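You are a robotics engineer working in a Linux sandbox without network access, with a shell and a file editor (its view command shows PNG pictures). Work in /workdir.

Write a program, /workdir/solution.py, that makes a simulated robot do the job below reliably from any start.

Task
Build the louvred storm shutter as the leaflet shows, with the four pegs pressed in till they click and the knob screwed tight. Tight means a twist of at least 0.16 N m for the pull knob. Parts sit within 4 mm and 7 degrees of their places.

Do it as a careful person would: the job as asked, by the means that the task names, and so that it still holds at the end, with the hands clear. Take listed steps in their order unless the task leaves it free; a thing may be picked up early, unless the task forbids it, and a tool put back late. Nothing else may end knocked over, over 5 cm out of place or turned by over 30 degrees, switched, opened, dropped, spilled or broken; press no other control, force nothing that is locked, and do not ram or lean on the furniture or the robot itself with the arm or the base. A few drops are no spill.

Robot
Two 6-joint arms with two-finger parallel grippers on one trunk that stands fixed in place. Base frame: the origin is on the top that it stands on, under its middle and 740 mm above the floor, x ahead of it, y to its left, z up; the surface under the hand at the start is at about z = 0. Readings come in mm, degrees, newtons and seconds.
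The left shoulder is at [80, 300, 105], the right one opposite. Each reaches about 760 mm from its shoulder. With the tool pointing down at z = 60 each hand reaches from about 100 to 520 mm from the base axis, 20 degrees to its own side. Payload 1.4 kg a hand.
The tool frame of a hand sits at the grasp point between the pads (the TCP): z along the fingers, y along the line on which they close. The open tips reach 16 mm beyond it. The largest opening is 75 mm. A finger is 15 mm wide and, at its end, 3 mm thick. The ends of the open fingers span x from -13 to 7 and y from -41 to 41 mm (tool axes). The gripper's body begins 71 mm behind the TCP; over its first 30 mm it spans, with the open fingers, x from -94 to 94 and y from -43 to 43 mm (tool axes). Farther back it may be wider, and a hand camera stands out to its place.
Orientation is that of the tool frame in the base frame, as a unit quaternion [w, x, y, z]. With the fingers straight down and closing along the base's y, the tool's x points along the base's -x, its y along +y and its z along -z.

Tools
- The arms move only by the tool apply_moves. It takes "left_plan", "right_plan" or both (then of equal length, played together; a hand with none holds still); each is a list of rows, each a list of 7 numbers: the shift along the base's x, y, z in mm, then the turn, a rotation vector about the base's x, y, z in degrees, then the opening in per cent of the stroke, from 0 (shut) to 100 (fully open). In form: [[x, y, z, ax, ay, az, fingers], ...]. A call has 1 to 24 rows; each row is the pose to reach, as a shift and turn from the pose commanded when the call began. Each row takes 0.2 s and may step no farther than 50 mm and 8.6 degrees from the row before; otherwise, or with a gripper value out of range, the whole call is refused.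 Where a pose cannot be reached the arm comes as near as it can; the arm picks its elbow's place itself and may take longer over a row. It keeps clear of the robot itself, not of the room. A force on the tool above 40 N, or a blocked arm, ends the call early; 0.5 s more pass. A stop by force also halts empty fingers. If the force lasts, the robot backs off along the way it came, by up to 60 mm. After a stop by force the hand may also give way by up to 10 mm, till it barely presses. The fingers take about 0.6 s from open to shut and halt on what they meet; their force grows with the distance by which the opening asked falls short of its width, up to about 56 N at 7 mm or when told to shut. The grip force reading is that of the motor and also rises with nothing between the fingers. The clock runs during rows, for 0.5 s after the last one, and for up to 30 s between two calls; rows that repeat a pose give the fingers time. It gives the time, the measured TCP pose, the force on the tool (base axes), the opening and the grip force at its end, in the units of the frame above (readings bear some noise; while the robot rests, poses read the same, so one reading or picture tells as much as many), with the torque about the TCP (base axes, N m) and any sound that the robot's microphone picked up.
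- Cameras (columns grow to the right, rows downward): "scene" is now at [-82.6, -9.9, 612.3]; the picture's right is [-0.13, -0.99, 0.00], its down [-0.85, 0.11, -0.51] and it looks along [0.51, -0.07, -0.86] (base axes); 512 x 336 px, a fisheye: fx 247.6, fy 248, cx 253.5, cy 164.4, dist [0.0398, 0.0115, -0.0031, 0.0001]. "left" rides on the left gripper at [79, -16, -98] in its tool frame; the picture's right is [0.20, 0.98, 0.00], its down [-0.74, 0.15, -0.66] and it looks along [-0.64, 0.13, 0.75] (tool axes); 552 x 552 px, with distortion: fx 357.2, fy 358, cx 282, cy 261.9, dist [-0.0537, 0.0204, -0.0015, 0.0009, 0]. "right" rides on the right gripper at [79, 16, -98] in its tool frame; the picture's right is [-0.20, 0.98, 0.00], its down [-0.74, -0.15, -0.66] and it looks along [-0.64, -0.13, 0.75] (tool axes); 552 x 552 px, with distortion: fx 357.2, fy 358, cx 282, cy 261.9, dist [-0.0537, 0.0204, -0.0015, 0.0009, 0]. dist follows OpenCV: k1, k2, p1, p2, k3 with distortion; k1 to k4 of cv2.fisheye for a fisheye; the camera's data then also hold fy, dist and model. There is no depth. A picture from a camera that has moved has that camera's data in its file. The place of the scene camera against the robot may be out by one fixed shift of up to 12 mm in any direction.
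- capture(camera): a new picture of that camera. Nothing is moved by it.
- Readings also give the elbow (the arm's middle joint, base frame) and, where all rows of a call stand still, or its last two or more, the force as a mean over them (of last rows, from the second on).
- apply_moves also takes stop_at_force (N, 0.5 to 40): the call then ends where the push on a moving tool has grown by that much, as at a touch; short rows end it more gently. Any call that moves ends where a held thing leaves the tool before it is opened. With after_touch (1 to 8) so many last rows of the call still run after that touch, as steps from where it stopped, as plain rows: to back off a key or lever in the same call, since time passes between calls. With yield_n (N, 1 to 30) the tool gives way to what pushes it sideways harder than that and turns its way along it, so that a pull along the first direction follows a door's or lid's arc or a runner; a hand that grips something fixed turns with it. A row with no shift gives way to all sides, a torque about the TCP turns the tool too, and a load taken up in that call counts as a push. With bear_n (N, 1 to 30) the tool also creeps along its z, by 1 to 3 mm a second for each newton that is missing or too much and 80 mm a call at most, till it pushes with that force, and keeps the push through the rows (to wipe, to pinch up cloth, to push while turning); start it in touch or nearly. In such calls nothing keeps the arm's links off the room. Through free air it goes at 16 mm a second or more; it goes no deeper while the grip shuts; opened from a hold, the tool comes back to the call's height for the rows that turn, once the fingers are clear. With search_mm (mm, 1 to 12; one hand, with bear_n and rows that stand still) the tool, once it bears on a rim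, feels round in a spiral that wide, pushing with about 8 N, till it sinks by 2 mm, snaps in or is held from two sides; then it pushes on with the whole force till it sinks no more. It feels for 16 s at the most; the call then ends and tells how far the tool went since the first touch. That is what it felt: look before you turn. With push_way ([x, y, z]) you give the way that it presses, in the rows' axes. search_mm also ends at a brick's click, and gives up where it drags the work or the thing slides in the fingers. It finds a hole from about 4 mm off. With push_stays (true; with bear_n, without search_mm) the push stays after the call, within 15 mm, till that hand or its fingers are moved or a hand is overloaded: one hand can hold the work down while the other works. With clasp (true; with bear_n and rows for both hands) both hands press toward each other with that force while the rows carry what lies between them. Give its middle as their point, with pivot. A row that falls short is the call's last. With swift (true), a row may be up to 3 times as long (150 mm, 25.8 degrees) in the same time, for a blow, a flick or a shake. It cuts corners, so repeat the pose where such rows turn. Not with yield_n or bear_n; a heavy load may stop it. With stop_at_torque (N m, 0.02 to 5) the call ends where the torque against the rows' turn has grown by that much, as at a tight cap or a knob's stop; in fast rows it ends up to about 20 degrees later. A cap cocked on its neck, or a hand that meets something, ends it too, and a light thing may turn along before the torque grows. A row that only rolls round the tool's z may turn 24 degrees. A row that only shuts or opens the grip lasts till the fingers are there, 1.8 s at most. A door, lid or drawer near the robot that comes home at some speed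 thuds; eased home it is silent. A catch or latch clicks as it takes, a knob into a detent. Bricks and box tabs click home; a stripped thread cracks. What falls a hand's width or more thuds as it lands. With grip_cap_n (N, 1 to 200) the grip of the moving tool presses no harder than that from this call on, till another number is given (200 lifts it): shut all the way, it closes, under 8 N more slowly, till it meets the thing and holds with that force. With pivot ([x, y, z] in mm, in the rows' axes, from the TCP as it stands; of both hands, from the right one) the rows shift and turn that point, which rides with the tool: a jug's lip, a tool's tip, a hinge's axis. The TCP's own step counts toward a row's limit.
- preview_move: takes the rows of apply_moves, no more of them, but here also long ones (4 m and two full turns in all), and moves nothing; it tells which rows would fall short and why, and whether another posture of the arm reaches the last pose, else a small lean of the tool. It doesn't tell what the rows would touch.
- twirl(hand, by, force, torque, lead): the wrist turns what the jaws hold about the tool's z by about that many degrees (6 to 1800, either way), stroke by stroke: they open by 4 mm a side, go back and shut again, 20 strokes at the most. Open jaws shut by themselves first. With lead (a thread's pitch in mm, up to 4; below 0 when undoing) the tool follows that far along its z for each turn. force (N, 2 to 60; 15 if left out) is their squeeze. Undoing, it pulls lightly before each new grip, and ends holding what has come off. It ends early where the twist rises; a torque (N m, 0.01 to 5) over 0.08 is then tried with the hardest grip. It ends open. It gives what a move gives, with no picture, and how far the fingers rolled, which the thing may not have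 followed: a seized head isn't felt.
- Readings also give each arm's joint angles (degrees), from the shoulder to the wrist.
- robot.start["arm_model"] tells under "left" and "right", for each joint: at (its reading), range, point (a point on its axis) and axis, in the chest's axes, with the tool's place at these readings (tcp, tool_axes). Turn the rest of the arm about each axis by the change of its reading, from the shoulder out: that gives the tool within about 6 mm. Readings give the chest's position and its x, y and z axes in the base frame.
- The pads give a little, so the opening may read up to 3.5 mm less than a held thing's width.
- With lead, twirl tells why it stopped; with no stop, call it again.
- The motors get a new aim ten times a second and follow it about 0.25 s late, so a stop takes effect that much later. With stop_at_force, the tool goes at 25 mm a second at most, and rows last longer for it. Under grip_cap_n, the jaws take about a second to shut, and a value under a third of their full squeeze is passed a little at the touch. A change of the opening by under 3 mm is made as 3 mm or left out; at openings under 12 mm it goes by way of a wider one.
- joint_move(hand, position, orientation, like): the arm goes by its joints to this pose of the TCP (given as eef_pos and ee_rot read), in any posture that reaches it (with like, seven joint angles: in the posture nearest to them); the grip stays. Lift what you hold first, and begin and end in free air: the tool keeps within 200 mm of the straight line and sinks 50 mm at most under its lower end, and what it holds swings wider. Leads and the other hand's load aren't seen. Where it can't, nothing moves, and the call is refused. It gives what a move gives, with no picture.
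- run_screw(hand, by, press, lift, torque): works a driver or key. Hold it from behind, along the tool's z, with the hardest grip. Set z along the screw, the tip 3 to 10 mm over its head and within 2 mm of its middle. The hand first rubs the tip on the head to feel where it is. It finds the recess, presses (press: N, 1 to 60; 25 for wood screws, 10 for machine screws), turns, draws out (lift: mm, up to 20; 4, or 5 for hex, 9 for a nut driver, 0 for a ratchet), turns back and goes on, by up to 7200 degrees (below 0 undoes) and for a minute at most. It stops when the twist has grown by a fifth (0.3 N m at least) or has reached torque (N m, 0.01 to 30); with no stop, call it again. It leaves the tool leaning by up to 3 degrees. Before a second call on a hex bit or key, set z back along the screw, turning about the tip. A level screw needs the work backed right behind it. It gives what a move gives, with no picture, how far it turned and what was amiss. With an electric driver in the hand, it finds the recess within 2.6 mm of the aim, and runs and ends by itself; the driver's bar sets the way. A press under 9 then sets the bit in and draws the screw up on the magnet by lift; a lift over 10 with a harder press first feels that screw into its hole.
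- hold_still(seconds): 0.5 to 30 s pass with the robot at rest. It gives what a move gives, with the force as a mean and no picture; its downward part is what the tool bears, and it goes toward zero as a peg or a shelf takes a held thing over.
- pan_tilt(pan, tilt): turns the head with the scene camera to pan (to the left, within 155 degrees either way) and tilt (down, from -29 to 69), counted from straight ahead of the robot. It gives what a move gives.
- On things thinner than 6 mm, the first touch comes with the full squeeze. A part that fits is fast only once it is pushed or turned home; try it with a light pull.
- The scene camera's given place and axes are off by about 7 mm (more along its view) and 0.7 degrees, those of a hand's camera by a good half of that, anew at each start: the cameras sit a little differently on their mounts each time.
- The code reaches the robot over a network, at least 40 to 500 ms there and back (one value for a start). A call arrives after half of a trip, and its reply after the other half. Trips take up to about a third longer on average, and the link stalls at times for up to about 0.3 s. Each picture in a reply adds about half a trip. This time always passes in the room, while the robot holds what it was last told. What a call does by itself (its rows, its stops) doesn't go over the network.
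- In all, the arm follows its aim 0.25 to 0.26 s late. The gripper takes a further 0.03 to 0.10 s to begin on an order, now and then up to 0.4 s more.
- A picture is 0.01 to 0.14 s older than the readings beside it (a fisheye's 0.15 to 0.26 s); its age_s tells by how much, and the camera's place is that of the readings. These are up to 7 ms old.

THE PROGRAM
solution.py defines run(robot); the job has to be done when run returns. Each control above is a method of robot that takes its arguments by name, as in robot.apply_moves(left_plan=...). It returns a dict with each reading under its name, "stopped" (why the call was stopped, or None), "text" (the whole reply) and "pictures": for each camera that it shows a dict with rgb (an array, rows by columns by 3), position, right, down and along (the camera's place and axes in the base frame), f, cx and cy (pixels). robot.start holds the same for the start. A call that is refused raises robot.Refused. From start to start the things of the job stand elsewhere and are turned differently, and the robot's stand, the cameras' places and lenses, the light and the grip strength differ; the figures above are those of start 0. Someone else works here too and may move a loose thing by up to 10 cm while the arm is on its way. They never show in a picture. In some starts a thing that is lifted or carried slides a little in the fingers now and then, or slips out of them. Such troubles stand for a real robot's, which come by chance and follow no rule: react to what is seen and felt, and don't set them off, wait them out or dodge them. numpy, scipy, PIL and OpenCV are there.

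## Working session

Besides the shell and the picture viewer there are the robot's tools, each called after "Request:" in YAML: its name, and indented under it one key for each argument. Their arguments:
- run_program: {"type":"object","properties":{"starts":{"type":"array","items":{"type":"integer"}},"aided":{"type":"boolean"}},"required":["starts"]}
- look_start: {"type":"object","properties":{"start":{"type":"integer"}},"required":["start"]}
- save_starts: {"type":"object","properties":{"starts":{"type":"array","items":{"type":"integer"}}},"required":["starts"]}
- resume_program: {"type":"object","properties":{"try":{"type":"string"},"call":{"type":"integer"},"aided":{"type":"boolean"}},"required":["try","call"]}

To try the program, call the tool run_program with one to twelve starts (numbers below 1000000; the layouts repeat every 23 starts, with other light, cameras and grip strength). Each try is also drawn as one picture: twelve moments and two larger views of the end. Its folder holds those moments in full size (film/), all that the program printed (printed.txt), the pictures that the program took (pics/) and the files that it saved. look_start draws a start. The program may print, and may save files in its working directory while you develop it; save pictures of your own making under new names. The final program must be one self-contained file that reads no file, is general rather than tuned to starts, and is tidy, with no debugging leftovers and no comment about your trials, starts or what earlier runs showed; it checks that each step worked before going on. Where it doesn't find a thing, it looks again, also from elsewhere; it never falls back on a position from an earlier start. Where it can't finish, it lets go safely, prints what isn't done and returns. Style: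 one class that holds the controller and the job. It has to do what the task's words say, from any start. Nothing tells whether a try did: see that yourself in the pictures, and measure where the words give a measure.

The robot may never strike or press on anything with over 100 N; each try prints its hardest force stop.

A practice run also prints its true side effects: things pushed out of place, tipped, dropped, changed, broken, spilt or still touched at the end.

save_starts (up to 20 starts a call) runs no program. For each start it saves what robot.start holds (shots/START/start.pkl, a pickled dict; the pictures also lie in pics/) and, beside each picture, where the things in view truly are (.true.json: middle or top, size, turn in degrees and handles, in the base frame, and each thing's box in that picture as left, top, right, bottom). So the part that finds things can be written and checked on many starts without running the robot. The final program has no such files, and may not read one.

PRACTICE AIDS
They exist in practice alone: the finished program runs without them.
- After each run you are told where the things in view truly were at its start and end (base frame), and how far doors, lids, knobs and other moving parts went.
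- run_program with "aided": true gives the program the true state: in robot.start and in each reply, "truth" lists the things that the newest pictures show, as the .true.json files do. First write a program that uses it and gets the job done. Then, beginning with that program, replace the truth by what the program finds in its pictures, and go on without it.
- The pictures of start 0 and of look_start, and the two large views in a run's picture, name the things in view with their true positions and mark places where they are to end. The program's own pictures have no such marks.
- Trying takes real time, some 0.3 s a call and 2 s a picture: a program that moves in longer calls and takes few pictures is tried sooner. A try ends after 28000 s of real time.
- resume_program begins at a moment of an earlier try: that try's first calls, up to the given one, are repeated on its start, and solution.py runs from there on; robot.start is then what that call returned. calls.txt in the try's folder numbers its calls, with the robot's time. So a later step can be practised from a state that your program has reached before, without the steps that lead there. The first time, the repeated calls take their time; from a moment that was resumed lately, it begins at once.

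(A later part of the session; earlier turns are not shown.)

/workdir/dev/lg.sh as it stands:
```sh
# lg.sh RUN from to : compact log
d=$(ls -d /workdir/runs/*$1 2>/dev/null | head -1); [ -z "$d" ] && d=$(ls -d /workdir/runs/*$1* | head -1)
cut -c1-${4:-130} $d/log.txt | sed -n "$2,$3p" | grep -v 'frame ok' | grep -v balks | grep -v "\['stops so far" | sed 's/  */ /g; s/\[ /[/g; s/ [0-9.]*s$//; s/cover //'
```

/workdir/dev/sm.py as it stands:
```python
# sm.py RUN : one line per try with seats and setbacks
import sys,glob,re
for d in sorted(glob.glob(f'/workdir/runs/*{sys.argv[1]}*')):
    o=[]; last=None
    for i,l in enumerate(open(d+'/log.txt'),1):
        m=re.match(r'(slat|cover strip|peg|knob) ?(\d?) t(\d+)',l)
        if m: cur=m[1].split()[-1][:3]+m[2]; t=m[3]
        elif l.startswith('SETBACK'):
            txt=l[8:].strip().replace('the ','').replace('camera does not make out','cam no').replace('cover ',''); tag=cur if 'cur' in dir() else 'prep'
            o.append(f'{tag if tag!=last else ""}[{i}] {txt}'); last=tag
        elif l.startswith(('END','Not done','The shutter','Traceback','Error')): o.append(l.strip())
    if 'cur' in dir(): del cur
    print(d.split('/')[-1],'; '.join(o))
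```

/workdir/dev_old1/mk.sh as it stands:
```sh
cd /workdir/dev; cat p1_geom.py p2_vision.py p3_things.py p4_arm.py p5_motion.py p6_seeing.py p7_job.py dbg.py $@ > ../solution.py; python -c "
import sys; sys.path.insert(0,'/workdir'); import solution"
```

Request:
run_program:
  starts: [69,70,72,75,76,77,78,79,80,81,82,83]

```text
start 69: the program ran to its end; ended at 2388 s after 2210 calls; force stops 0; side effects: none; picture: runs/039_start69/film.png
truly, at the start (base frame, mm): louvre slat middle [305.0, 366.0, 29.0], turned -96.0 degrees; louvre slat middle [302.0, 335.0, 29.0], turned -96.0 degrees; louvre slat middle [299.0, 304.0, 29.0], turned -96.0 degrees; louvre slat middle [295.0, 273.0, 29.0], turned -96.0 degrees; louvre slat middle [292.0, 242.0, 29.0], turned -96.0 degrees; louvre slat middle [289.0, 211.0, 29.0], turned -96.0 degrees; louvre slat middle [286.0, 181.0, 29.0], turned -96.0 degrees; cover strip middle [295.0, -289.0, 20.0], turned 1.0 degrees; cover strip middle [296.0, -343.0, 20.0], turned 1.0 degrees; shutter peg middle [480.0, -382.0, 8.0], turned 97.0 degrees; shutter peg middle [29.0, -166.0, 8.0], turned -167.0 degrees; shutter peg middle [143.0, -530.0, 8.0], turned 126.0 degrees; shutter peg middle [502.0, -162.0, 8.0], turned 72.0 degrees; pull knob middle [543.0, -330.0, 14.0], turned -124.0 degrees; slat holder middle [295.0, 273.0, 11.0], turned -96.0 degrees; bead rest middle [295.0, -316.0, 7.0], turned -89.0 degrees
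truly, at the end (base frame, mm): louvre slat middle [313.0, -161.0, 23.0], turned -90.0 degrees; louvre slat middle [314.0, -127.0, 23.0], turned -90.0 degrees; louvre slat middle [314.0, -93.0, 23.0], turned -90.0 degrees; louvre slat middle [313.0, -59.0, 23.0], turned -90.0 degrees; louvre slat middle [312.0, -25.0, 23.0], turned -90.0 degrees; louvre slat middle [313.0, 9.0, 23.0], turned -90.0 degrees; louvre slat middle [312.0, 43.0, 23.0], turned -90.0 degrees; cover strip middle [401.0, -59.0, 48.0], turned 90.0 degrees; cover strip middle [224.0, -59.0, 48.0], turned 90.0 degrees; shutter peg middle [224.0, 77.0, 49.0], turned -83.0 degrees; shutter peg middle [402.0, 77.0, 48.0], turned -163.0 degrees; pull knob middle [313.0, 100.0, 64.0], turned -146.0 degrees
s not find the frame's hole
peg 1 t1184 call891
peg 2 t1275 call962
peg 3 t1470 call1261
peg 4 t1599 call1529
SETBACK the peg does not find the strip's hole
peg 4 t1777 call1831
SETBACK the peg does not find the strip's hole
peg 4 t1858 call1908
knob t1966 call2030
The shutter is built.
END t 2387.4

start 70: the program ran to its end; ended at 2022 s after 1662 calls; force stops 0; side effects: none; picture: runs/039_start70/film.png
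truly, at the start (base frame, mm): louvre slat middle [252.0, 67.0, 29.0], turned -124.0 degrees; louvre slat middle [235.0, 41.0, 29.0], turned -124.0 degrees; louvre slat middle [218.0, 15.0, 29.0], turned -124.0 degrees; louvre slat middle [200.0, -10.0, 29.0], turned -124.0 degrees; louvre slat middle [183.0, -36.0, 29.0], turned -124.0 degrees; louvre slat middle [166.0, -62.0, 29.0], turned -124.0 degrees; louvre slat middle [148.0, -87.0, 29.0], turned -124.0 degrees; cover strip middle [320.0, -596.0, 20.0], turned -1.0 degrees; cover strip middle [320.0, -650.0, 20.0], turned -1.0 degrees; shutter peg middle [126.0, -512.0, 8.0], turned 44.0 degrees; shutter peg middle [126.0, -740.0, 8.0], turned -171.0 degrees; shutter peg middle [673.0, -615.0, 8.0], turned -38.0 degrees; shutter peg middle [217.0, -848.0, 8.0], turned -97.0 degrees; pull knob middle [407.0, -836.0, 14.0], turned -120.0 degrees; shutter frame middle [313.0, -360.0, 30.0], turned -90.0 degrees; leaflet middle [631.0, -238.0, 133.0], turned -85.0 degrees
truly, at the end (base frame, mm): louvre slat middle [313.0, -461.0, 23.0], turned -90.0 degrees; louvre slat middle [312.0, -427.0, 23.0], turned -90.0 degrees; louvre slat middle [313.0, -393.0, 23.0], turned 90.0 degrees; louvre slat middle [314.0, -359.0, 23.0], turned 90.0 degrees; louvre slat middle [312.0, -325.0, 23.0], turned 90.0 degrees; louvre slat middle [314.0, -291.0, 23.0], turned 90.0 degrees; louvre slat middle [313.0, -257.0, 23.0], turned 90.0 degrees; cover strip middle [402.0, -360.0, 48.0], turned -90.0 degrees; cover strip middle [224.0, -359.0, 48.0], turned -90.0 degrees; pull knob middle [314.0, -200.0, 64.0], turned -66.0 degrees
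 call330
cover strip 2 t624 call363
peg 1 t672 call400
SETBACK the peg does not find the strip's hole
peg 1 t826 call513
SETBACK the peg does not find the strip's hole
peg 1 t903 call575
peg 2 t987 call639
peg 3 t1099 call725
peg 4 t1262 call953
knob t1609 call1208
The shutter is built.
END t 2021.7

start 72: the program ran to its end; ended at 1686 s after 1278 calls; force stops 0; side effects: none; picture: runs/039_start72/film.png
truly, at the start (base frame, mm): louvre slat middle [350.0, 198.0, 29.0], turned -84.0 degrees; louvre slat middle [353.0, 167.0, 29.0], turned -84.0 degrees; louvre slat middle [357.0, 136.0, 29.0], turned -84.0 degrees; louvre slat middle [360.0, 105.0, 29.0], turned -84.0 degrees; louvre slat middle [364.0, 74.0, 29.0], turned -84.0 degrees; louvre slat middle [367.0, 44.0, 29.0], turned -84.0 degrees; louvre slat middle [371.0, 13.0, 29.0], turned -84.0 degrees; cover strip middle [520.0, -281.0, 6.0], turned -82.0 degrees; cover strip middle [361.0, -545.0, 20.0], turned -1.0 degrees; shutter peg middle [84.0, -520.0, 8.0], turned 175.0 degrees; shutter peg middle [110.0, -451.0, 8.0], turned -53.0 degrees; shutter peg middle [58.0, -653.0, 8.0], turned -26.0 degrees; pull knob middle [433.0, -683.0, 14.0], turned 72.0 degrees; shutter frame middle [313.0, -260.0, 30.0], turned -90.0 degrees; slat holder middle [360.0, 105.0, 11.0], turned -84.0 degrees; bead rest middle [361.0, -518.0, 7.0], turned -91.0 degrees
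truly, at the end (base frame, mm): louvre slat middle [313.0, -362.0, 23.0], turned -90.0 degrees; louvre slat middle [314.0, -328.0, 23.0], turned -90.0 degrees; louvre slat middle [313.0, -294.0, 23.0], turned -90.0 degrees; louvre slat middle [313.0, -260.0, 23.0], turned -90.0 degrees; louvre slat middle [313.0, -226.0, 23.0], turned -90.0 degrees; louvre slat middle [313.0, -192.0, 23.0], turned -90.0 degrees; louvre slat middle [313.0, -158.0, 23.0], turned -90.0 degrees; cover strip middle [225.0, -259.0, 48.0], turned -90.0 degrees; cover strip middle [402.0, -260.0, 48.0], turned 90.0 degrees; shutter peg middle [224.0, -396.0, 48.0], turned 130.0 degrees; pull knob middle [314.0, -101.0, 64.0], turned 79.0 degrees
t 2 t151 call70
slat 3 t205 call104
slat 4 t264 call141
slat 5 t321 call175
slat 6 t413 call231
slat 7 t501 call288
cover strip 1 t594 call354
cover strip 2 t666 call390
peg 1 t714 call434
peg 2 t860 call551
peg 3 t950 call622
peg 4 t1055 call724
knob t1247 call976
The shutter is built.
END t 1686.0

start 75: the program ran to its end; ended at 2114 s after 2062 calls; force stops 0; side effects: none; picture: runs/039_start75/film.png
truly, at the start (base frame, mm): louvre slat middle [442.0, 194.0, 29.0], turned -90.0 degrees; louvre slat middle [442.0, 163.0, 29.0], turned -90.0 degrees; louvre slat middle [442.0, 132.0, 29.0], turned -90.0 degrees; louvre slat middle [442.0, 101.0, 29.0], turned -90.0 degrees; louvre slat middle [442.0, 70.0, 29.0], turned -90.0 degrees; louvre slat middle [441.0, 39.0, 29.0], turned -90.0 degrees; louvre slat middle [441.0, 8.0, 29.0], turned -90.0 degrees; cover strip middle [224.0, -760.0, 6.0], turned -22.0 degrees; cover strip middle [134.0, -517.0, 14.0], turned -171.0 degrees; shutter peg middle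 [143.0, -607.0, 8.0], turned 151.0 degrees; shutter peg middle [91.0, -436.0, 8.0], turned -93.0 degrees; shutter peg middle [500.0, -369.0, 8.0], turned -94.0 degrees; pull knob middle [642.0, -637.0, 14.0], turned 15.0 degrees; shutter frame middle [313.0, -260.0, 30.0], turned -90.0 degrees; slat holder middle [442.0, 101.0, 11.0], turned -90.0 degrees; bead rest middle [338.0, -535.0, 7.0], turned -90.0 degrees
truly, at the end (base frame, mm): louvre slat middle [313.0, -362.0, 23.0], turned -91.0 degrees; louvre slat middle [312.0, -328.0, 23.0], turned -91.0 degrees; louvre slat middle [311.0, -294.0, 23.0], turned -91.0 degrees; louvre slat middle [312.0, -260.0, 23.0], turned 89.0 degrees; louvre slat middle [314.0, -226.0, 23.0], turned -91.0 degrees; louvre slat middle [313.0, -192.0, 23.0], turned -91.0 degrees; louvre slat middle [314.0, -158.0, 23.0], turned -91.0 degrees; cover strip middle [225.0, -259.0, 48.0], turned 89.0 degrees; cover strip middle [402.0, -261.0, 48.0], turned 89.0 degrees; shutter peg middle [225.0, -123.0, 48.0], turned -8.0 degrees; shutter peg middle [403.0, -125.0, 49.0], turned -122.0 degrees; shutter peg middle [223.0, -395.0, 48.0], turned 104.0 degrees; pull knob middle [315.0, -101.0, 64.0], turned -79.0 degrees
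the right hand missed the slat
slat 4 t474 call244
slat 5 t565 call301
slat 6 t659 call361
slat 7 t751 call415
cover strip 1 t855 call477
cover strip 2 t950 call516
peg 1 t1004 call554
peg 2 t1183 call749
peg 3 t1317 call974
peg 4 t1470 call1208
knob t1624 call1480
The shutter is built.
END t 2114.3

start 76: the program ran to its end; ended at 1969 s after 1256 calls; force stops 0; side effects: none; picture: runs/039_start76/film.png
truly, at the start (base frame, mm): louvre slat middle [340.0, 280.0, 29.0], turned -90.0 degrees; louvre slat middle [340.0, 249.0, 29.0], turned -90.0 degrees; louvre slat middle [340.0, 218.0, 29.0], turned -90.0 degrees; louvre slat middle [340.0, 187.0, 29.0], turned -90.0 degrees; louvre slat middle [340.0, 156.0, 29.0], turned -90.0 degrees; louvre slat middle [341.0, 125.0, 29.0], turned -90.0 degrees; louvre slat middle [341.0, 94.0, 29.0], turned -90.0 degrees; cover strip middle [310.0, -417.0, 20.0], turned -2.0 degrees; cover strip middle [308.0, -471.0, 20.0], turned -2.0 degrees; shutter peg middle [136.0, -584.0, 8.0], turned -94.0 degrees; shutter peg middle [509.0, -240.0, 8.0], turned -63.0 degrees; shutter peg middle [549.0, -534.0, 8.0], turned 166.0 degrees; pull knob middle [431.0, -534.0, 14.0], turned -7.0 degrees; slat holder middle [340.0, 187.0, 11.0], turned -90.0 degrees; shutter frame middle [313.0, -160.0, 30.0], turned -90.0 degrees; bead rest middle [309.0, -444.0, 7.0], turned -92.0 degrees
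truly, at the end (base frame, mm): louvre slat middle [314.0, -262.0, 23.0], turned -90.0 degrees; louvre slat middle [313.0, -228.0, 23.0], turned -90.0 degrees; louvre slat middle [313.0, -194.0, 23.0], turned -90.0 degrees; louvre slat middle [313.0, -160.0, 23.0], turned -90.0 degrees; louvre slat middle [313.0, -126.0, 23.0], turned -90.0 degrees; louvre slat middle [314.0, -92.0, 23.0], turned -90.0 degrees; louvre slat middle [313.0, -58.0, 23.0], turned -90.0 degrees; cover strip middle [402.0, -160.0, 48.0], turned 90.0 degrees; cover strip middle [225.0, -160.0, 48.0], turned 90.0 degrees; shutter peg middle [224.0, -24.0, 48.0], turned 5.0 degrees; shutter peg middle [402.0, -25.0, 50.0], turned -173.0 degrees; shutter peg middle [224.0, -296.0, 48.0], turned -105.0 degrees; pull knob middle [314.0, -2.0, 64.0], turned 73.0 degrees
t 5 t376 call209
slat 6 t469 call269
SETBACK the slat is not in its seat
slat 6 t560 call326
slat 7 t606 call357
cover strip 1 t714 call423
cover strip 2 t809 call470
peg 1 t866 call508
peg 2 t1001 call575
peg 3 t1149 call696
peg 4 t1324 call875
knob t1528 call1096
The shutter is built.
END t 1968.7

start 77: the program ran to its end; ended at 627 s after 364 calls; force stops 0; side effects: none; picture: runs/039_start77/film.png
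truly, at the start (base frame, mm): louvre slat middle [324.0, 557.0, 29.0], turned -88.0 degrees; louvre slat middle [325.0, 526.0, 29.0], turned -88.0 degrees; louvre slat middle [327.0, 495.0, 29.0], turned -88.0 degrees; louvre slat middle [328.0, 464.0, 29.0], turned -88.0 degrees; louvre slat middle [329.0, 433.0, 29.0], turned -88.0 degrees; louvre slat middle [330.0, 402.0, 29.0], turned -88.0 degrees; louvre slat middle [331.0, 371.0, 29.0], turned -88.0 degrees; cover strip middle [210.0, -72.0, 10.0], turned -5.0 degrees; cover strip middle [306.0, -161.0, 20.0], turned 3.0 degrees; shutter peg middle [508.0, -308.0, 8.0], turned -34.0 degrees; shutter peg middle [340.0, -269.0, 8.0], turned -99.0 degrees; shutter peg middle [186.0, -317.0, 8.0], turned -145.0 degrees; shutter peg middle [484.0, -115.0, 8.0], turned 77.0 degrees; pull knob middle [545.0, -146.0, 14.0], turned -29.0 degrees; peg block middle [271.0, -239.0, 11.0], turned -86.0 degrees; slat holder middle [328.0, 464.0, 11.0], turned -88.0 degrees
truly, at the end (base frame, mm): louvre slat middle [314.0, 38.0, 23.0], turned -90.0 degrees; louvre slat middle [312.0, 72.0, 23.0], turned -90.0 degrees; louvre slat middle [313.0, 106.0, 23.0], turned -90.0 degrees; louvre slat middle [314.0, 140.0, 23.0], turned -90.0 degrees; louvre slat middle [312.0, 174.0, 23.0], turned -90.0 degrees; louvre slat middle [311.0, 208.0, 23.0], turned -90.0 degrees; louvre slat middle [313.0, 242.0, 23.0], turned -90.0 degrees; cover strip middle [210.0, -72.0, 10.0], turned -5.0 degrees; cover strip middle [306.0, -161.0, 20.0], turned 3.0 degrees; shutter peg middle [508.0, -308.0, 8.0], turned -34.0 degrees; shutter peg middle [186.0, -317.0, 8.0], turned -145.0 degrees; shutter peg middle [484.0, -115.0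, 8.0], turned 77.0 degrees; pull knob middle [545.0, -146.0, 14.0], turned -29.0 degrees
no hand can bring a slat to its seat
slat 7 t594 call352
SETBACK no hand can bring a slat to its seat
slat 7 t606 call356
SETBACK no hand can bring a slat to its seat
Not done, as no hand can bring a slat to its seat: slat 7, cover strip 1, cover strip 2, peg 1, peg 2, peg 3, peg 4, knob
END t 627.2

start 78: the program ran to its end; ended at 817 s after 501 calls; force stops 0; side effects: none; picture: runs/039_start78/film.png
truly, at the start (base frame, mm): louvre slat middle [350.0, 487.0, 29.0], turned -76.0 degrees; louvre slat middle [358.0, 457.0, 29.0], turned -76.0 degrees; louvre slat middle [365.0, 426.0, 29.0], turned -76.0 degrees; louvre slat middle [373.0, 396.0, 29.0], turned -76.0 degrees; louvre slat middle [380.0, 366.0, 29.0], turned -76.0 degrees; louvre slat middle [388.0, 336.0, 29.0], turned -76.0 degrees; louvre slat middle [395.0, 306.0, 29.0], turned -76.0 degrees; cover strip middle [301.0, -178.0, 6.0], turned -180.0 degrees; cover strip middle [275.0, -274.0, 20.0], turned -1.0 degrees; shutter peg middle [91.0, -124.0, 8.0], turned 42.0 degrees; shutter peg middle [26.0, -140.0, 8.0], turned -179.0 degrees; shutter peg middle [365.0, -467.0, 8.0], turned -78.0 degrees; shutter peg middle [354.0, -382.0, 8.0], turned -178.0 degrees; slat holder middle [373.0, 396.0, 11.0], turned -76.0 degrees; bead rest middle [275.0, -247.0, 7.0], turned -91.0 degrees; peg block middle [243.0, -345.0, 11.0], turned -90.0 degrees
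truly, at the end (base frame, mm): louvre slat middle [263.0, -62.0, 23.0], turned -90.0 degrees; louvre slat middle [262.0, -28.0, 23.0], turned -90.0 degrees; louvre slat middle [264.0, 6.0, 24.0], turned -90.0 degrees; louvre slat middle [264.0, 40.0, 23.0], turned -90.0 degrees; louvre slat middle [262.0, 74.0, 23.0], turned -90.0 degrees; louvre slat middle [264.0, 108.0, 23.0], turned -90.0 degrees; louvre slat middle [264.0, 142.0, 23.0], turned -90.0 degrees; cover strip middle [301.0, -178.0, 6.0], turned -180.0 degrees; cover strip middle [275.0, -274.0, 20.0], turned -1.0 degrees; shutter peg middle [91.0, -124.0, 8.0], turned 42.0 degrees; shutter peg middle [26.0, -140.0, 8.0], turned -179.0 degrees; shutter peg middle [365.0, -467.0, 8.0], turned -78.0 degrees; shutter peg middle [354.0, -382.0, 8.0], turned -178.0 degrees; pull knob middle [279.0, -428.0, 14.0], turned -142.0 degrees
no hand can bring a slat to its seat
slat 7 t776 call488
SETBACK no hand can bring a slat to its seat
slat 7 t783 call491
SETBACK no hand can bring a slat to its seat
Not done, as no hand can bring a slat to its seat: slat 7, cover strip 1, cover strip 2, peg 1, peg 2, peg 3, peg 4, knob
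END t 817.4

start 79: the program ran to its end; ended at 2554 s after 1949 calls; force stops 0; side effects: none; picture: runs/039_start79/film.png
truly, at the start (base frame, mm): louvre slat middle [270.0, 699.0, 29.0], turned -100.0 degrees; louvre slat middle [264.0, 668.0, 29.0], turned -100.0 degrees; louvre slat middle [259.0, 638.0, 29.0], turned -100.0 degrees; louvre slat middle [254.0, 607.0, 29.0], turned -100.0 degrees; louvre slat middle [249.0, 577.0, 29.0], turned -100.0 degrees; louvre slat middle [244.0, 546.0, 29.0], turned -100.0 degrees; louvre slat middle [238.0, 516.0, 29.0], turned -100.0 degrees; cover strip middle [124.0, 20.0, 6.0], turned 85.0 degrees; cover strip middle [462.0, -118.0, 14.0], turned -81.0 degrees; shutter peg middle [293.0, -225.0, 8.0], turned 139.0 degrees; shutter peg middle [175.0, -244.0, 8.0], turned -105.0 degrees; shutter peg middle [200.0, -25.0, 8.0], turned -167.0 degrees; shutter peg middle [474.0, 116.0, 8.0], turned -156.0 degrees; pull knob middle [655.0, -6.0, 14.0], turned 124.0 degrees; shutter frame middle [313.0, 240.0, 30.0], turned -90.0 degrees; peg block middle [293.0, -145.0, 11.0], turned -90.0 degrees
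truly, at the end (base frame, mm): louvre slat middle [314.0, 138.0, 23.0], turned -90.0 degrees; louvre slat middle [312.0, 172.0, 23.0], turned -90.0 degrees; louvre slat middle [314.0, 206.0, 23.0], turned -90.0 degrees; louvre slat middle [312.0, 240.0, 23.0], turned -90.0 degrees; louvre slat middle [313.0, 274.0, 23.0], turned -90.0 degrees; louvre slat middle [313.0, 308.0, 23.0], turned -90.0 degrees; louvre slat middle [312.0, 342.0, 23.0], turned -90.0 degrees; cover strip middle [401.0, 240.0, 48.0], turned 90.0 degrees; cover strip middle [245.0, 293.0, 53.0], turned -93.0 degrees; shutter peg middle [394.0, 574.0, 7.0], turned 95.0 degrees; shutter peg middle [300.0, -232.0, 8.0], turned -173.0 degrees; pull knob middle [655.0, -6.0, 14.0], turned 124.0 degrees
rame's hole
peg 3 t2231 call1672
SETBACK the peg does not find the frame's hole
peg 3 t2356 call1794
SETBACK the peg does not find the frame's hole
peg 3 t2435 call1863
SETBACK the peg does not find the frame's hole
Not done, as the peg does not find the frame's hole: peg 3, peg 4, knob
END t 2553.5

start 80: the program ran to its end; ended at 1950 s after 1534 calls; force stops 0; side effects: none; picture: runs/039_start80/film.png
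truly, at the start (base frame, mm): louvre slat middle [390.0, 93.0, 29.0], turned -119.0 degrees; louvre slat middle [376.0, 66.0, 29.0], turned -119.0 degrees; louvre slat middle [361.0, 39.0, 29.0], turned -119.0 degrees; louvre slat middle [346.0, 12.0, 29.0], turned -119.0 degrees; louvre slat middle [331.0, -15.0, 29.0], turned -119.0 degrees; louvre slat middle [316.0, -43.0, 29.0], turned -119.0 degrees; louvre slat middle [301.0, -70.0, 29.0], turned -119.0 degrees; cover strip middle [168.0, -630.0, 18.0], turned 176.0 degrees; cover strip middle [552.0, -689.0, 6.0], turned -159.0 degrees; shutter peg middle [265.0, -767.0, 8.0], turned 89.0 degrees; shutter peg middle [50.0, -449.0, 8.0], turned -56.0 degrees; shutter peg middle [74.0, -495.0, 8.0], turned -159.0 degrees; shutter peg middle [432.0, -788.0, 8.0], turned -12.0 degrees; pull knob middle [50.0, -763.0, 14.0], turned -23.0 degrees; shutter frame middle [263.0, -310.0, 30.0], turned -90.0 degrees; leaflet middle [643.0, -294.0, 133.0], turned -97.0 degrees
truly, at the end (base frame, mm): louvre slat middle [263.0, -411.0, 23.0], turned -90.0 degrees; louvre slat middle [264.0, -377.0, 23.0], turned -90.0 degrees; louvre slat middle [264.0, -343.0, 23.0], turned -90.0 degrees; louvre slat middle [265.0, -309.0, 23.0], turned -90.0 degrees; louvre slat middle [265.0, -275.0, 23.0], turned -90.0 degrees; louvre slat middle [265.0, -241.0, 23.0], turned -90.0 degrees; louvre slat middle [263.0, -207.0, 23.0], turned -90.0 degrees; cover strip middle [353.0, -309.0, 48.0], turned 90.0 degrees; cover strip middle [175.0, -309.0, 48.0], turned 90.0 degrees; shutter peg middle [175.0, -173.0, 51.0], turned 161.0 degrees; shutter peg middle [353.0, -445.0, 48.0], turned -163.0 degrees; shutter peg middle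 [353.0, -173.0, 48.0], turned 135.0 degrees; pull knob middle [264.0, -150.0, 64.0], turned 130.0 degrees
 1 t604 call354
cover strip 2 t679 call390
peg 1 t787 call491
peg 2 t896 call555
peg 3 t1052 call701
peg 4 t1244 call1013
SETBACK the peg does not find the frame's hole
peg 4 t1464 call1258
SETBACK the right arm cannot reach
peg 4 t1496 call1289
knob t1547 call1380
The shutter is built.
END t 1950.2

start 81: the program ran to its end; ended at 1942 s after 1833 calls; force stops 0; side effects: none; picture: runs/039_start81/film.png
truly, at the start (base frame, mm): louvre slat middle [376.0, 482.0, 29.0], turned -79.0 degrees; louvre slat middle [382.0, 451.0, 29.0], turned -79.0 degrees; louvre slat middle [388.0, 421.0, 29.0], turned -79.0 degrees; louvre slat middle [394.0, 390.0, 29.0], turned -79.0 degrees; louvre slat middle [399.0, 360.0, 29.0], turned -79.0 degrees; louvre slat middle [405.0, 329.0, 29.0], turned -79.0 degrees; louvre slat middle [411.0, 299.0, 29.0], turned -79.0 degrees; cover strip middle [338.0, -208.0, 20.0], turned 0.0 degrees; cover strip middle [338.0, -262.0, 20.0], turned 0.0 degrees; shutter peg middle [565.0, -306.0, 8.0], turned -106.0 degrees; shutter peg middle [545.0, -237.0, 8.0], turned 46.0 degrees; shutter peg middle [519.0, -131.0, 8.0], turned 69.0 degrees; shutter peg middle [48.0, -143.0, 8.0], turned -112.0 degrees; pull knob middle [350.0, -469.0, 14.0], turned 147.0 degrees; slat holder middle [394.0, 390.0, 11.0], turned -79.0 degrees; bead rest middle [338.0, -235.0, 7.0], turned -90.0 degrees
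truly, at the end (base frame, mm): louvre slat middle [314.0, -62.0, 23.0], turned -90.0 degrees; louvre slat middle [313.0, -28.0, 23.0], turned -90.0 degrees; louvre slat middle [315.0, 6.0, 23.0], turned -90.0 degrees; louvre slat middle [312.0, 40.0, 23.0], turned -90.0 degrees; louvre slat middle [313.0, 74.0, 23.0], turned -90.0 degrees; louvre slat middle [313.0, 108.0, 23.0], turned -90.0 degrees; louvre slat middle [313.0, 142.0, 23.0], turned -90.0 degrees; cover strip middle [403.0, 40.0, 48.0], turned 90.0 degrees; cover strip middle [226.0, 40.0, 48.0], turned 90.0 degrees; shutter peg middle [403.0, 176.0, 48.0], turned 179.0 degrees; shutter peg middle [225.0, 176.0, 48.0], turned -130.0 degrees; pull knob middle [314.0, 199.0, 64.0], turned 54.0 degrees
5 t368 call221
slat 6 t450 call275
slat 7 t538 call330
cover strip 1 t645 call396
cover strip 2 t738 call442
peg 1 t789 call481
peg 2 t1017 call724
SETBACK the peg is not where it was
peg 2 t1038 call836
peg 3 t1202 call1084
peg 4 t1338 call1348
knob t1494 call1617
The shutter is built.
END t 1941.7

start 82: the program ran to its end; ended at 824 s after 454 calls; force stops 0; side effects: none; picture: runs/039_start82/film.png
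truly, at the start (base frame, mm): louvre slat middle [237.0, 293.0, 29.0], turned -89.0 degrees; louvre slat middle [237.0, 262.0, 29.0], turned -89.0 degrees; louvre slat middle [238.0, 231.0, 29.0], turned -89.0 degrees; louvre slat middle [239.0, 200.0, 29.0], turned -89.0 degrees; louvre slat middle [239.0, 169.0, 29.0], turned -89.0 degrees; louvre slat middle [240.0, 138.0, 29.0], turned -89.0 degrees; louvre slat middle [240.0, 107.0, 29.0], turned -89.0 degrees; cover strip middle [291.0, -418.0, 20.0], turned -4.0 degrees; cover strip middle [310.0, -675.0, 6.0], turned 17.0 degrees; shutter peg middle [80.0, -427.0, 8.0], turned 153.0 degrees; shutter peg middle [489.0, -188.0, 8.0], turned -23.0 degrees; shutter peg middle [506.0, -298.0, 8.0], turned 54.0 degrees; pull knob middle [473.0, -363.0, 14.0], turned -109.0 degrees; shutter frame middle [313.0, -160.0, 30.0], turned -90.0 degrees; slat holder middle [239.0, 200.0, 11.0], turned -89.0 degrees; bead rest middle [289.0, -445.0, 7.0], turned -94.0 degrees
truly, at the end (base frame, mm): louvre slat middle [314.0, -262.0, 23.0], turned -90.0 degrees; louvre slat middle [312.0, -228.0, 23.0], turned -90.0 degrees; louvre slat middle [312.0, -194.0, 23.0], turned -90.0 degrees; louvre slat middle [312.0, -160.0, 23.0], turned -90.0 degrees; louvre slat middle [313.0, -126.0, 23.0], turned -90.0 degrees; louvre slat middle [314.0, -92.0, 23.0], turned -90.0 degrees; louvre slat middle [313.0, -58.0, 23.0], turned -90.0 degrees; cover strip middle [291.0, -418.0, 20.0], turned -4.0 degrees; cover strip middle [310.0, -675.0, 6.0], turned 17.0 degrees; shutter peg middle [506.0, -298.0, 8.0], turned 54.0 degrees; pull knob middle [473.0, -363.0, 14.0], turned -109.0 degrees
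no hand can bring a slat to its seat
slat 7 t784 call442
SETBACK no hand can bring a slat to its seat
slat 7 t790 call445
SETBACK no hand can bring a slat to its seat
Not done, as no hand can bring a slat to its seat: slat 7, cover strip 1, cover strip 2, peg 1, peg 2, peg 3, peg 4, knob
END t 823.5

start 83: the program ran to its end; ended at 1656 s after 1068 calls; force stops 0; side effects: none; picture: runs/039_start83/film.png
truly, at the start (base frame, mm): louvre slat middle [285.0, 158.0, 29.0], turned -96.0 degrees; louvre slat middle [282.0, 127.0, 29.0], turned -96.0 degrees; louvre slat middle [279.0, 96.0, 29.0], turned -96.0 degrees; louvre slat middle [276.0, 65.0, 29.0], turned -96.0 degrees; louvre slat middle [273.0, 34.0, 29.0], turned -96.0 degrees; louvre slat middle [270.0, 4.0, 29.0], turned -96.0 degrees; louvre slat middle [267.0, -27.0, 29.0], turned -96.0 degrees; cover strip middle [179.0, -477.0, 6.0], turned 178.0 degrees; cover strip middle [317.0, -570.0, 20.0], turned 3.0 degrees; shutter peg middle [71.0, -542.0, 8.0], turned 134.0 degrees; pull knob middle [474.0, -361.0, 14.0], turned -65.0 degrees; shutter frame middle [313.0, -260.0, 30.0], turned -90.0 degrees; leaflet middle [623.0, -169.0, 133.0], turned -93.0 degrees; slat holder middle [276.0, 65.0, 11.0], turned -96.0 degrees; bead rest middle [315.0, -543.0, 7.0], turned -87.0 degrees; paint tin middle [738.0, 290.0, 53.0], turned -80.0 degrees
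truly, at the end (base frame, mm): louvre slat middle [313.0, -361.0, 23.0], turned -90.0 degrees; louvre slat middle [313.0, -327.0, 23.0], turned -90.0 degrees; louvre slat middle [313.0, -293.0, 23.0], turned -90.0 degrees; louvre slat middle [312.0, -259.0, 23.0], turned -90.0 degrees; louvre slat middle [312.0, -225.0, 23.0], turned -90.0 degrees; louvre slat middle [313.0, -191.0, 23.0], turned -90.0 degrees; louvre slat middle [314.0, -157.0, 23.0], turned -90.0 degrees; cover strip middle [401.0, -259.0, 48.0], turned -90.0 degrees; cover strip middle [224.0, -260.0, 48.0], turned 90.0 degrees; shutter peg middle [225.0, -396.0, 48.0], turned -91.0 degrees; pull knob middle [312.0, -100.0, 64.0], turned -28.0 degrees
t 2 t155 call71
slat 3 t214 call107
slat 4 t283 call147
slat 5 t346 call182
slat 6 t417 call222
slat 7 t518 call282
cover strip 1 t617 call352
cover strip 2 t720 call396
peg 1 t771 call435
peg 2 t898 call517
peg 3 t985 call595
peg 4 t1080 call690
knob t1236 call906
The shutter is built.
END t 1655.7
```

```bash
cd /workdir/dev; python sm.py 039 | cut -c1-420; n=$(grep -n "SETBACK" ../runs/039_start77/log.txt | head -1 | cut -d: -f1); sh lg.sh 039_start77 $((n-12)) $((n+8)) 120
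```

```text
039_start69 str1[287] right arm was stopped: out of reach; peg1[569] peg does not find frame's hole; peg4[1236] peg does not find strip's hole; [1303] peg does not find strip's hole; The shutter is built.; END t 2387.4
039_start70 peg1[331] peg does not find strip's hole; [398] peg does not find strip's hole; The shutter is built.; END t 2021.7
039_start72 The shutter is built.; END t 1686.0
039_start75 sla4[108] right arm cannot reach; [119] right hand missed slat; [130] right hand missed slat; The shutter is built.; END t 2114.3
039_start76 sla6[172] slat is not in its seat; The shutter is built.; END t 1968.7
039_start77 sla7[193] slat is not in its seat; [195] no hand can bring a slat to its seat; [200] no hand can bring a slat to its seat; [205] no hand can bring a slat to its seat; [210] no hand can bring a slat to its seat; [216] no hand can bring a slat to its seat; [221] no hand can bring a slat to its seat; [226] no hand can bring a slat to its seat; [231] no hand can bring a slat to its seat; [237] no hand can bri
039_start78 sla7[216] slat is not in its seat; [218] no hand can bring a slat to its seat; [223] no hand can bring a slat to its seat; [228] no hand can bring a slat to its seat; [233] no hand can bring a slat to its seat; [238] no hand can bring a slat to its seat; [243] no hand can bring a slat to its seat; [248] no hand can bring a slat to its seat; [253] no hand can bring a slat to its seat; [258] no hand can bri
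039_start79 sla6[160] slat is not in its seat; [187] slat is not in its seat; str1[291] strip does not go down between rails; peg2[482] peg does not find frame's hole; peg3[648] peg does not find frame's hole; [655] left cam no peg in hand; [662] left cam no peg in hand; [751] peg does not find frame's hole; [799] peg does not find frame's hole; [848] peg does not find frame's hole; [919] peg does not find frame's ho
039_start80 peg4[690] peg does not find frame's hole; [716] right arm cannot reach; The shutter is built.; END t 1950.2
039_start81 peg2[389] peg is not where it was; The shutter is built.; END t 1941.7
039_start82 sla7[211] slat is not in its seat; [213] no hand can bring a slat to its seat; [222] no hand can bring a slat to its seat; [231] no hand can bring a slat to its seat; [236] no hand can bring a slat to its seat; [243] no hand can bring a slat to its seat; [250] no hand can bring a slat to its seat; [256] no hand can bring a slat to its seat; [263] no hand can bring a slat to its seat; [271] no hand can bri
039_start83 The shutter is built.; END t 1655.7
 lowered [0.98 0.53 1.51 -0.24 -0.97 -0.29]
 lowered [1.32 -1.75 0.78 0.11 -0. -0.35]
 #65 r slat* ok n67 0.84/0.8 x5 d [0.1 -0. 0.1 0. -0.2 -0. ]
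 now [1.09 -20.86 24.35 0.26 -0.25 -0.36] [31.33 32.79]
 lowered [0.19 -0.54 0.87 0.03 0.03 -0.24]
 #66 r slat ok n102 0.79/0.6 x5 d [17.4 -0.6 0.5 1.4 -0.1 -0.2]
 seated [17.36 -0.22 0.83 1.42 -0.22 -0.06]
 #67 l slat ok n120 0.97/0.2 x5 d [-0.4 1.3 -1.1 2.4 0.1 0.2]
 seated [16.92 0.07 -0.91 3.84 0.01 0. ]
SETBACK the slat is not in its seat
slat 7 t514 call324
SETBACK no hand can bring a slat to its seat
slat 7 t514 call324
 look_at [330. 43. 23.] slat
 #68 l slat ok n159 1.00/0.0 x5 d [0.1 -0.7 -11.6 -0.4 -0.3 -0. ]
SETBACK no hand can bring a slat to its seat
slat 7 t528 call328
```

```bash
cd /workdir/dev; ls; wc -l p*.py dbg.py; cat mk.sh; python sm.py 039 | head -80
```

```text
ba.py
base.py
ck.py
ck_.py
ctl0.py
dbg.py
ds.py
dv.py
e.py
e1.py
e2.py
e3.py
e4.py
frame_ba.py
frame_fit.py
fz.py
grip.pkl
grip_ba.py
grip_fit.py
guard.pkl
guard.py
guard2.py
kin_fit.py
kin_probe.py
lagfit.py
lay0.pkl
lay1.pkl
lay10.pkl
lay11.pkl
lay12.pkl
lay13.pkl
lay14.pkl
lay15.pkl
lay16.pkl
lay17.pkl
lay18.pkl
lay19.pkl
lay2.pkl
lay20.pkl
lay21.pkl
lay22.pkl
lay3.pkl
lay4.pkl
lay5.pkl
lay6.pkl
lay7.pkl
lay8.pkl
lay9.pkl
lg.sh
mk.sh
ms.py
near_.py
o1.txt
o2.txt
off.py
oldlay
p1_geom.py
p2_old.py
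p2_vision.py
p3_things.py
p4_arm.py
p5_motion.py
p6_seeing.py
p7_job.py
p8_build.py
sheet.py
sm.py
sub.py
t1.py
t10.py
t11.py
t12.py
t13.py
t14.py
t15.py
t16.py
t17.py
t18.py
t19.py
t2.py
t20.py
t21.py
t22.py
t23.py
t24.py
t25.py
t26.py
t27.py
t28.py
t29.py
t3.py
t30.py
t31.py
t32.py
t33.py
t34.py
t35.py
t36.py
t37.py
t38.py
t39.py
t4.py
t40.py
t41.py
t42.py
t42_036_start46.pkl
t42_036_start55.pkl
t43.py
t44.py
t45.py
t46.py
t47.py
t48.py
t49.py
t5.py
t50.py
t6.py
t7.py
t8.py
t9.py
tl.py
tour.pkl
tour.py
tri.py
truth.py
x1.py
x10.py
x11.py
x12.py
x13.py
x14.py
x15.py
x16.py
x17.py
x2.py
x3.py
x4.py
x5.py
x6.py
x7.py
x8.py
x9.py
zo.py
zoom.py
   212 p1_geom.py
   257 p2_old.py
   286 p2_vision.py
   146 p3_things.py
   191 p4_arm.py
   281 p5_motion.py
   376 p6_seeing.py
   288 p7_job.py
   342 p8_build.py
   126 dbg.py
  2505 total
cd /workdir/dev; cat p1_geom.py p2_vision.py p3_things.py p4_arm.py p5_motion.py p6_seeing.py p7_job.py p8_build.py dbg.py $@ > ../solution.py; python -c "
import sys; sys.path.insert(0,'/workdir'); import solution"
039_start69 str1[287] right arm was stopped: out of reach; peg1[569] peg does not find frame's hole; peg4[1236] peg does not find strip's hole; [1303] peg does not find strip's hole; The shutter is built.; END t 2387.4
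039_start70 peg1[331] peg does not find strip's hole; [398] peg does not find strip's hole; The shutter is built.; END t 2021.7
039_start72 The shutter is built.; END t 1686.0
039_start75 sla4[108] right arm cannot reach; [119] right hand missed slat; [130] right hand missed slat; The shutter is built.; END t 2114.3
039_start76 sla6[172] slat is not in its seat; The shutter is built.; END t 1968.7
039_start77 sla7[193] slat is not in its seat; [195] no hand can bring a slat to its seat; [200] no hand can bring a slat to its seat; [205] no hand can bring a slat to its seat; [210] no hand can bring a slat to its seat; [216] no hand can bring a slat to its seat; [221] no hand can bring a slat to its seat; [226] no hand can bring a slat to its seat; [231] no hand can bring a slat to its seat; [237] no hand can bring a slat to its seat; [242] no hand can bring a slat to its seat; [247] no hand can bring a slat to its seat; Not done, as no hand can bring a slat to its seat: slat 7, cover strip 1, cover strip 2, peg 1, peg 2, peg 3, peg 4, knob; END t 627.2
039_start78 sla7[216] slat is not in its seat; [218] no hand can bring a slat to its seat; [223] no hand can bring a slat to its seat; [228] no hand can bring a slat to its seat; [233] no hand can bring a slat to its seat; [238] no hand can bring a slat to its seat; [243] no hand can bring a slat to its seat; [248] no hand can bring a slat to its seat; [253] no hand can bring a slat to its seat; [258] no hand can bring a slat to its seat; [263] no hand can bring a slat to its seat; [268] no hand can bring a slat to its seat; Not done, as no hand can bring a slat to its seat: slat 7, cover strip 1, cover strip 2, peg 1, peg 2, peg 3, peg 4, knob; END t 817.4
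039_start79 sla6[160] slat is not in its seat; [187] slat is not in its seat; str1[291] strip does not go down between rails; peg2[482] peg does not find frame's hole; peg3[648] peg does not find frame's hole; [655] left cam no peg in hand; [662] left cam no peg in hand; [751] peg does not find frame's hole; [799] peg does not find frame's hole; [848] peg does not find frame's hole; [919] peg does not find frame's hole; [967] peg does not find frame's hole; [1017] peg does not find frame's hole; [1086] peg does not find frame's hole; [1134] peg does not find frame's hole; [1182] peg does not find frame's hole; Not done, as the peg does not find the frame's hole: peg 3, peg 4, knob; END t 2553.5
039_start80 peg4[690] peg does not find frame's hole; [716] right arm cannot reach; The shutter is built.; END t 1950.2
039_start81 peg2[389] peg is not where it was; The shutter is built.; END t 1941.7
039_start82 sla7[211] slat is not in its seat; [213] no hand can bring a slat to its seat; [222] no hand can bring a slat to its seat; [231] no hand can bring a slat to its seat; [236] no hand can bring a slat to its seat; [243] no hand can bring a slat to its seat; [250] no hand can bring a slat to its seat; [256] no hand can bring a slat to its seat; [263] no hand can bring a slat to its seat; [271] no hand can bring a slat to its seat; [278] no hand can bring a slat to its seat; [285] no hand can bring a slat to its seat; Not done, as no hand can bring a slat to its seat: slat 7, cover strip 1, cover strip 2, peg 1, peg 2, peg 3, peg 4, knob; END t 823.5
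039_start83 The shutter is built.; END t 1655.7
```

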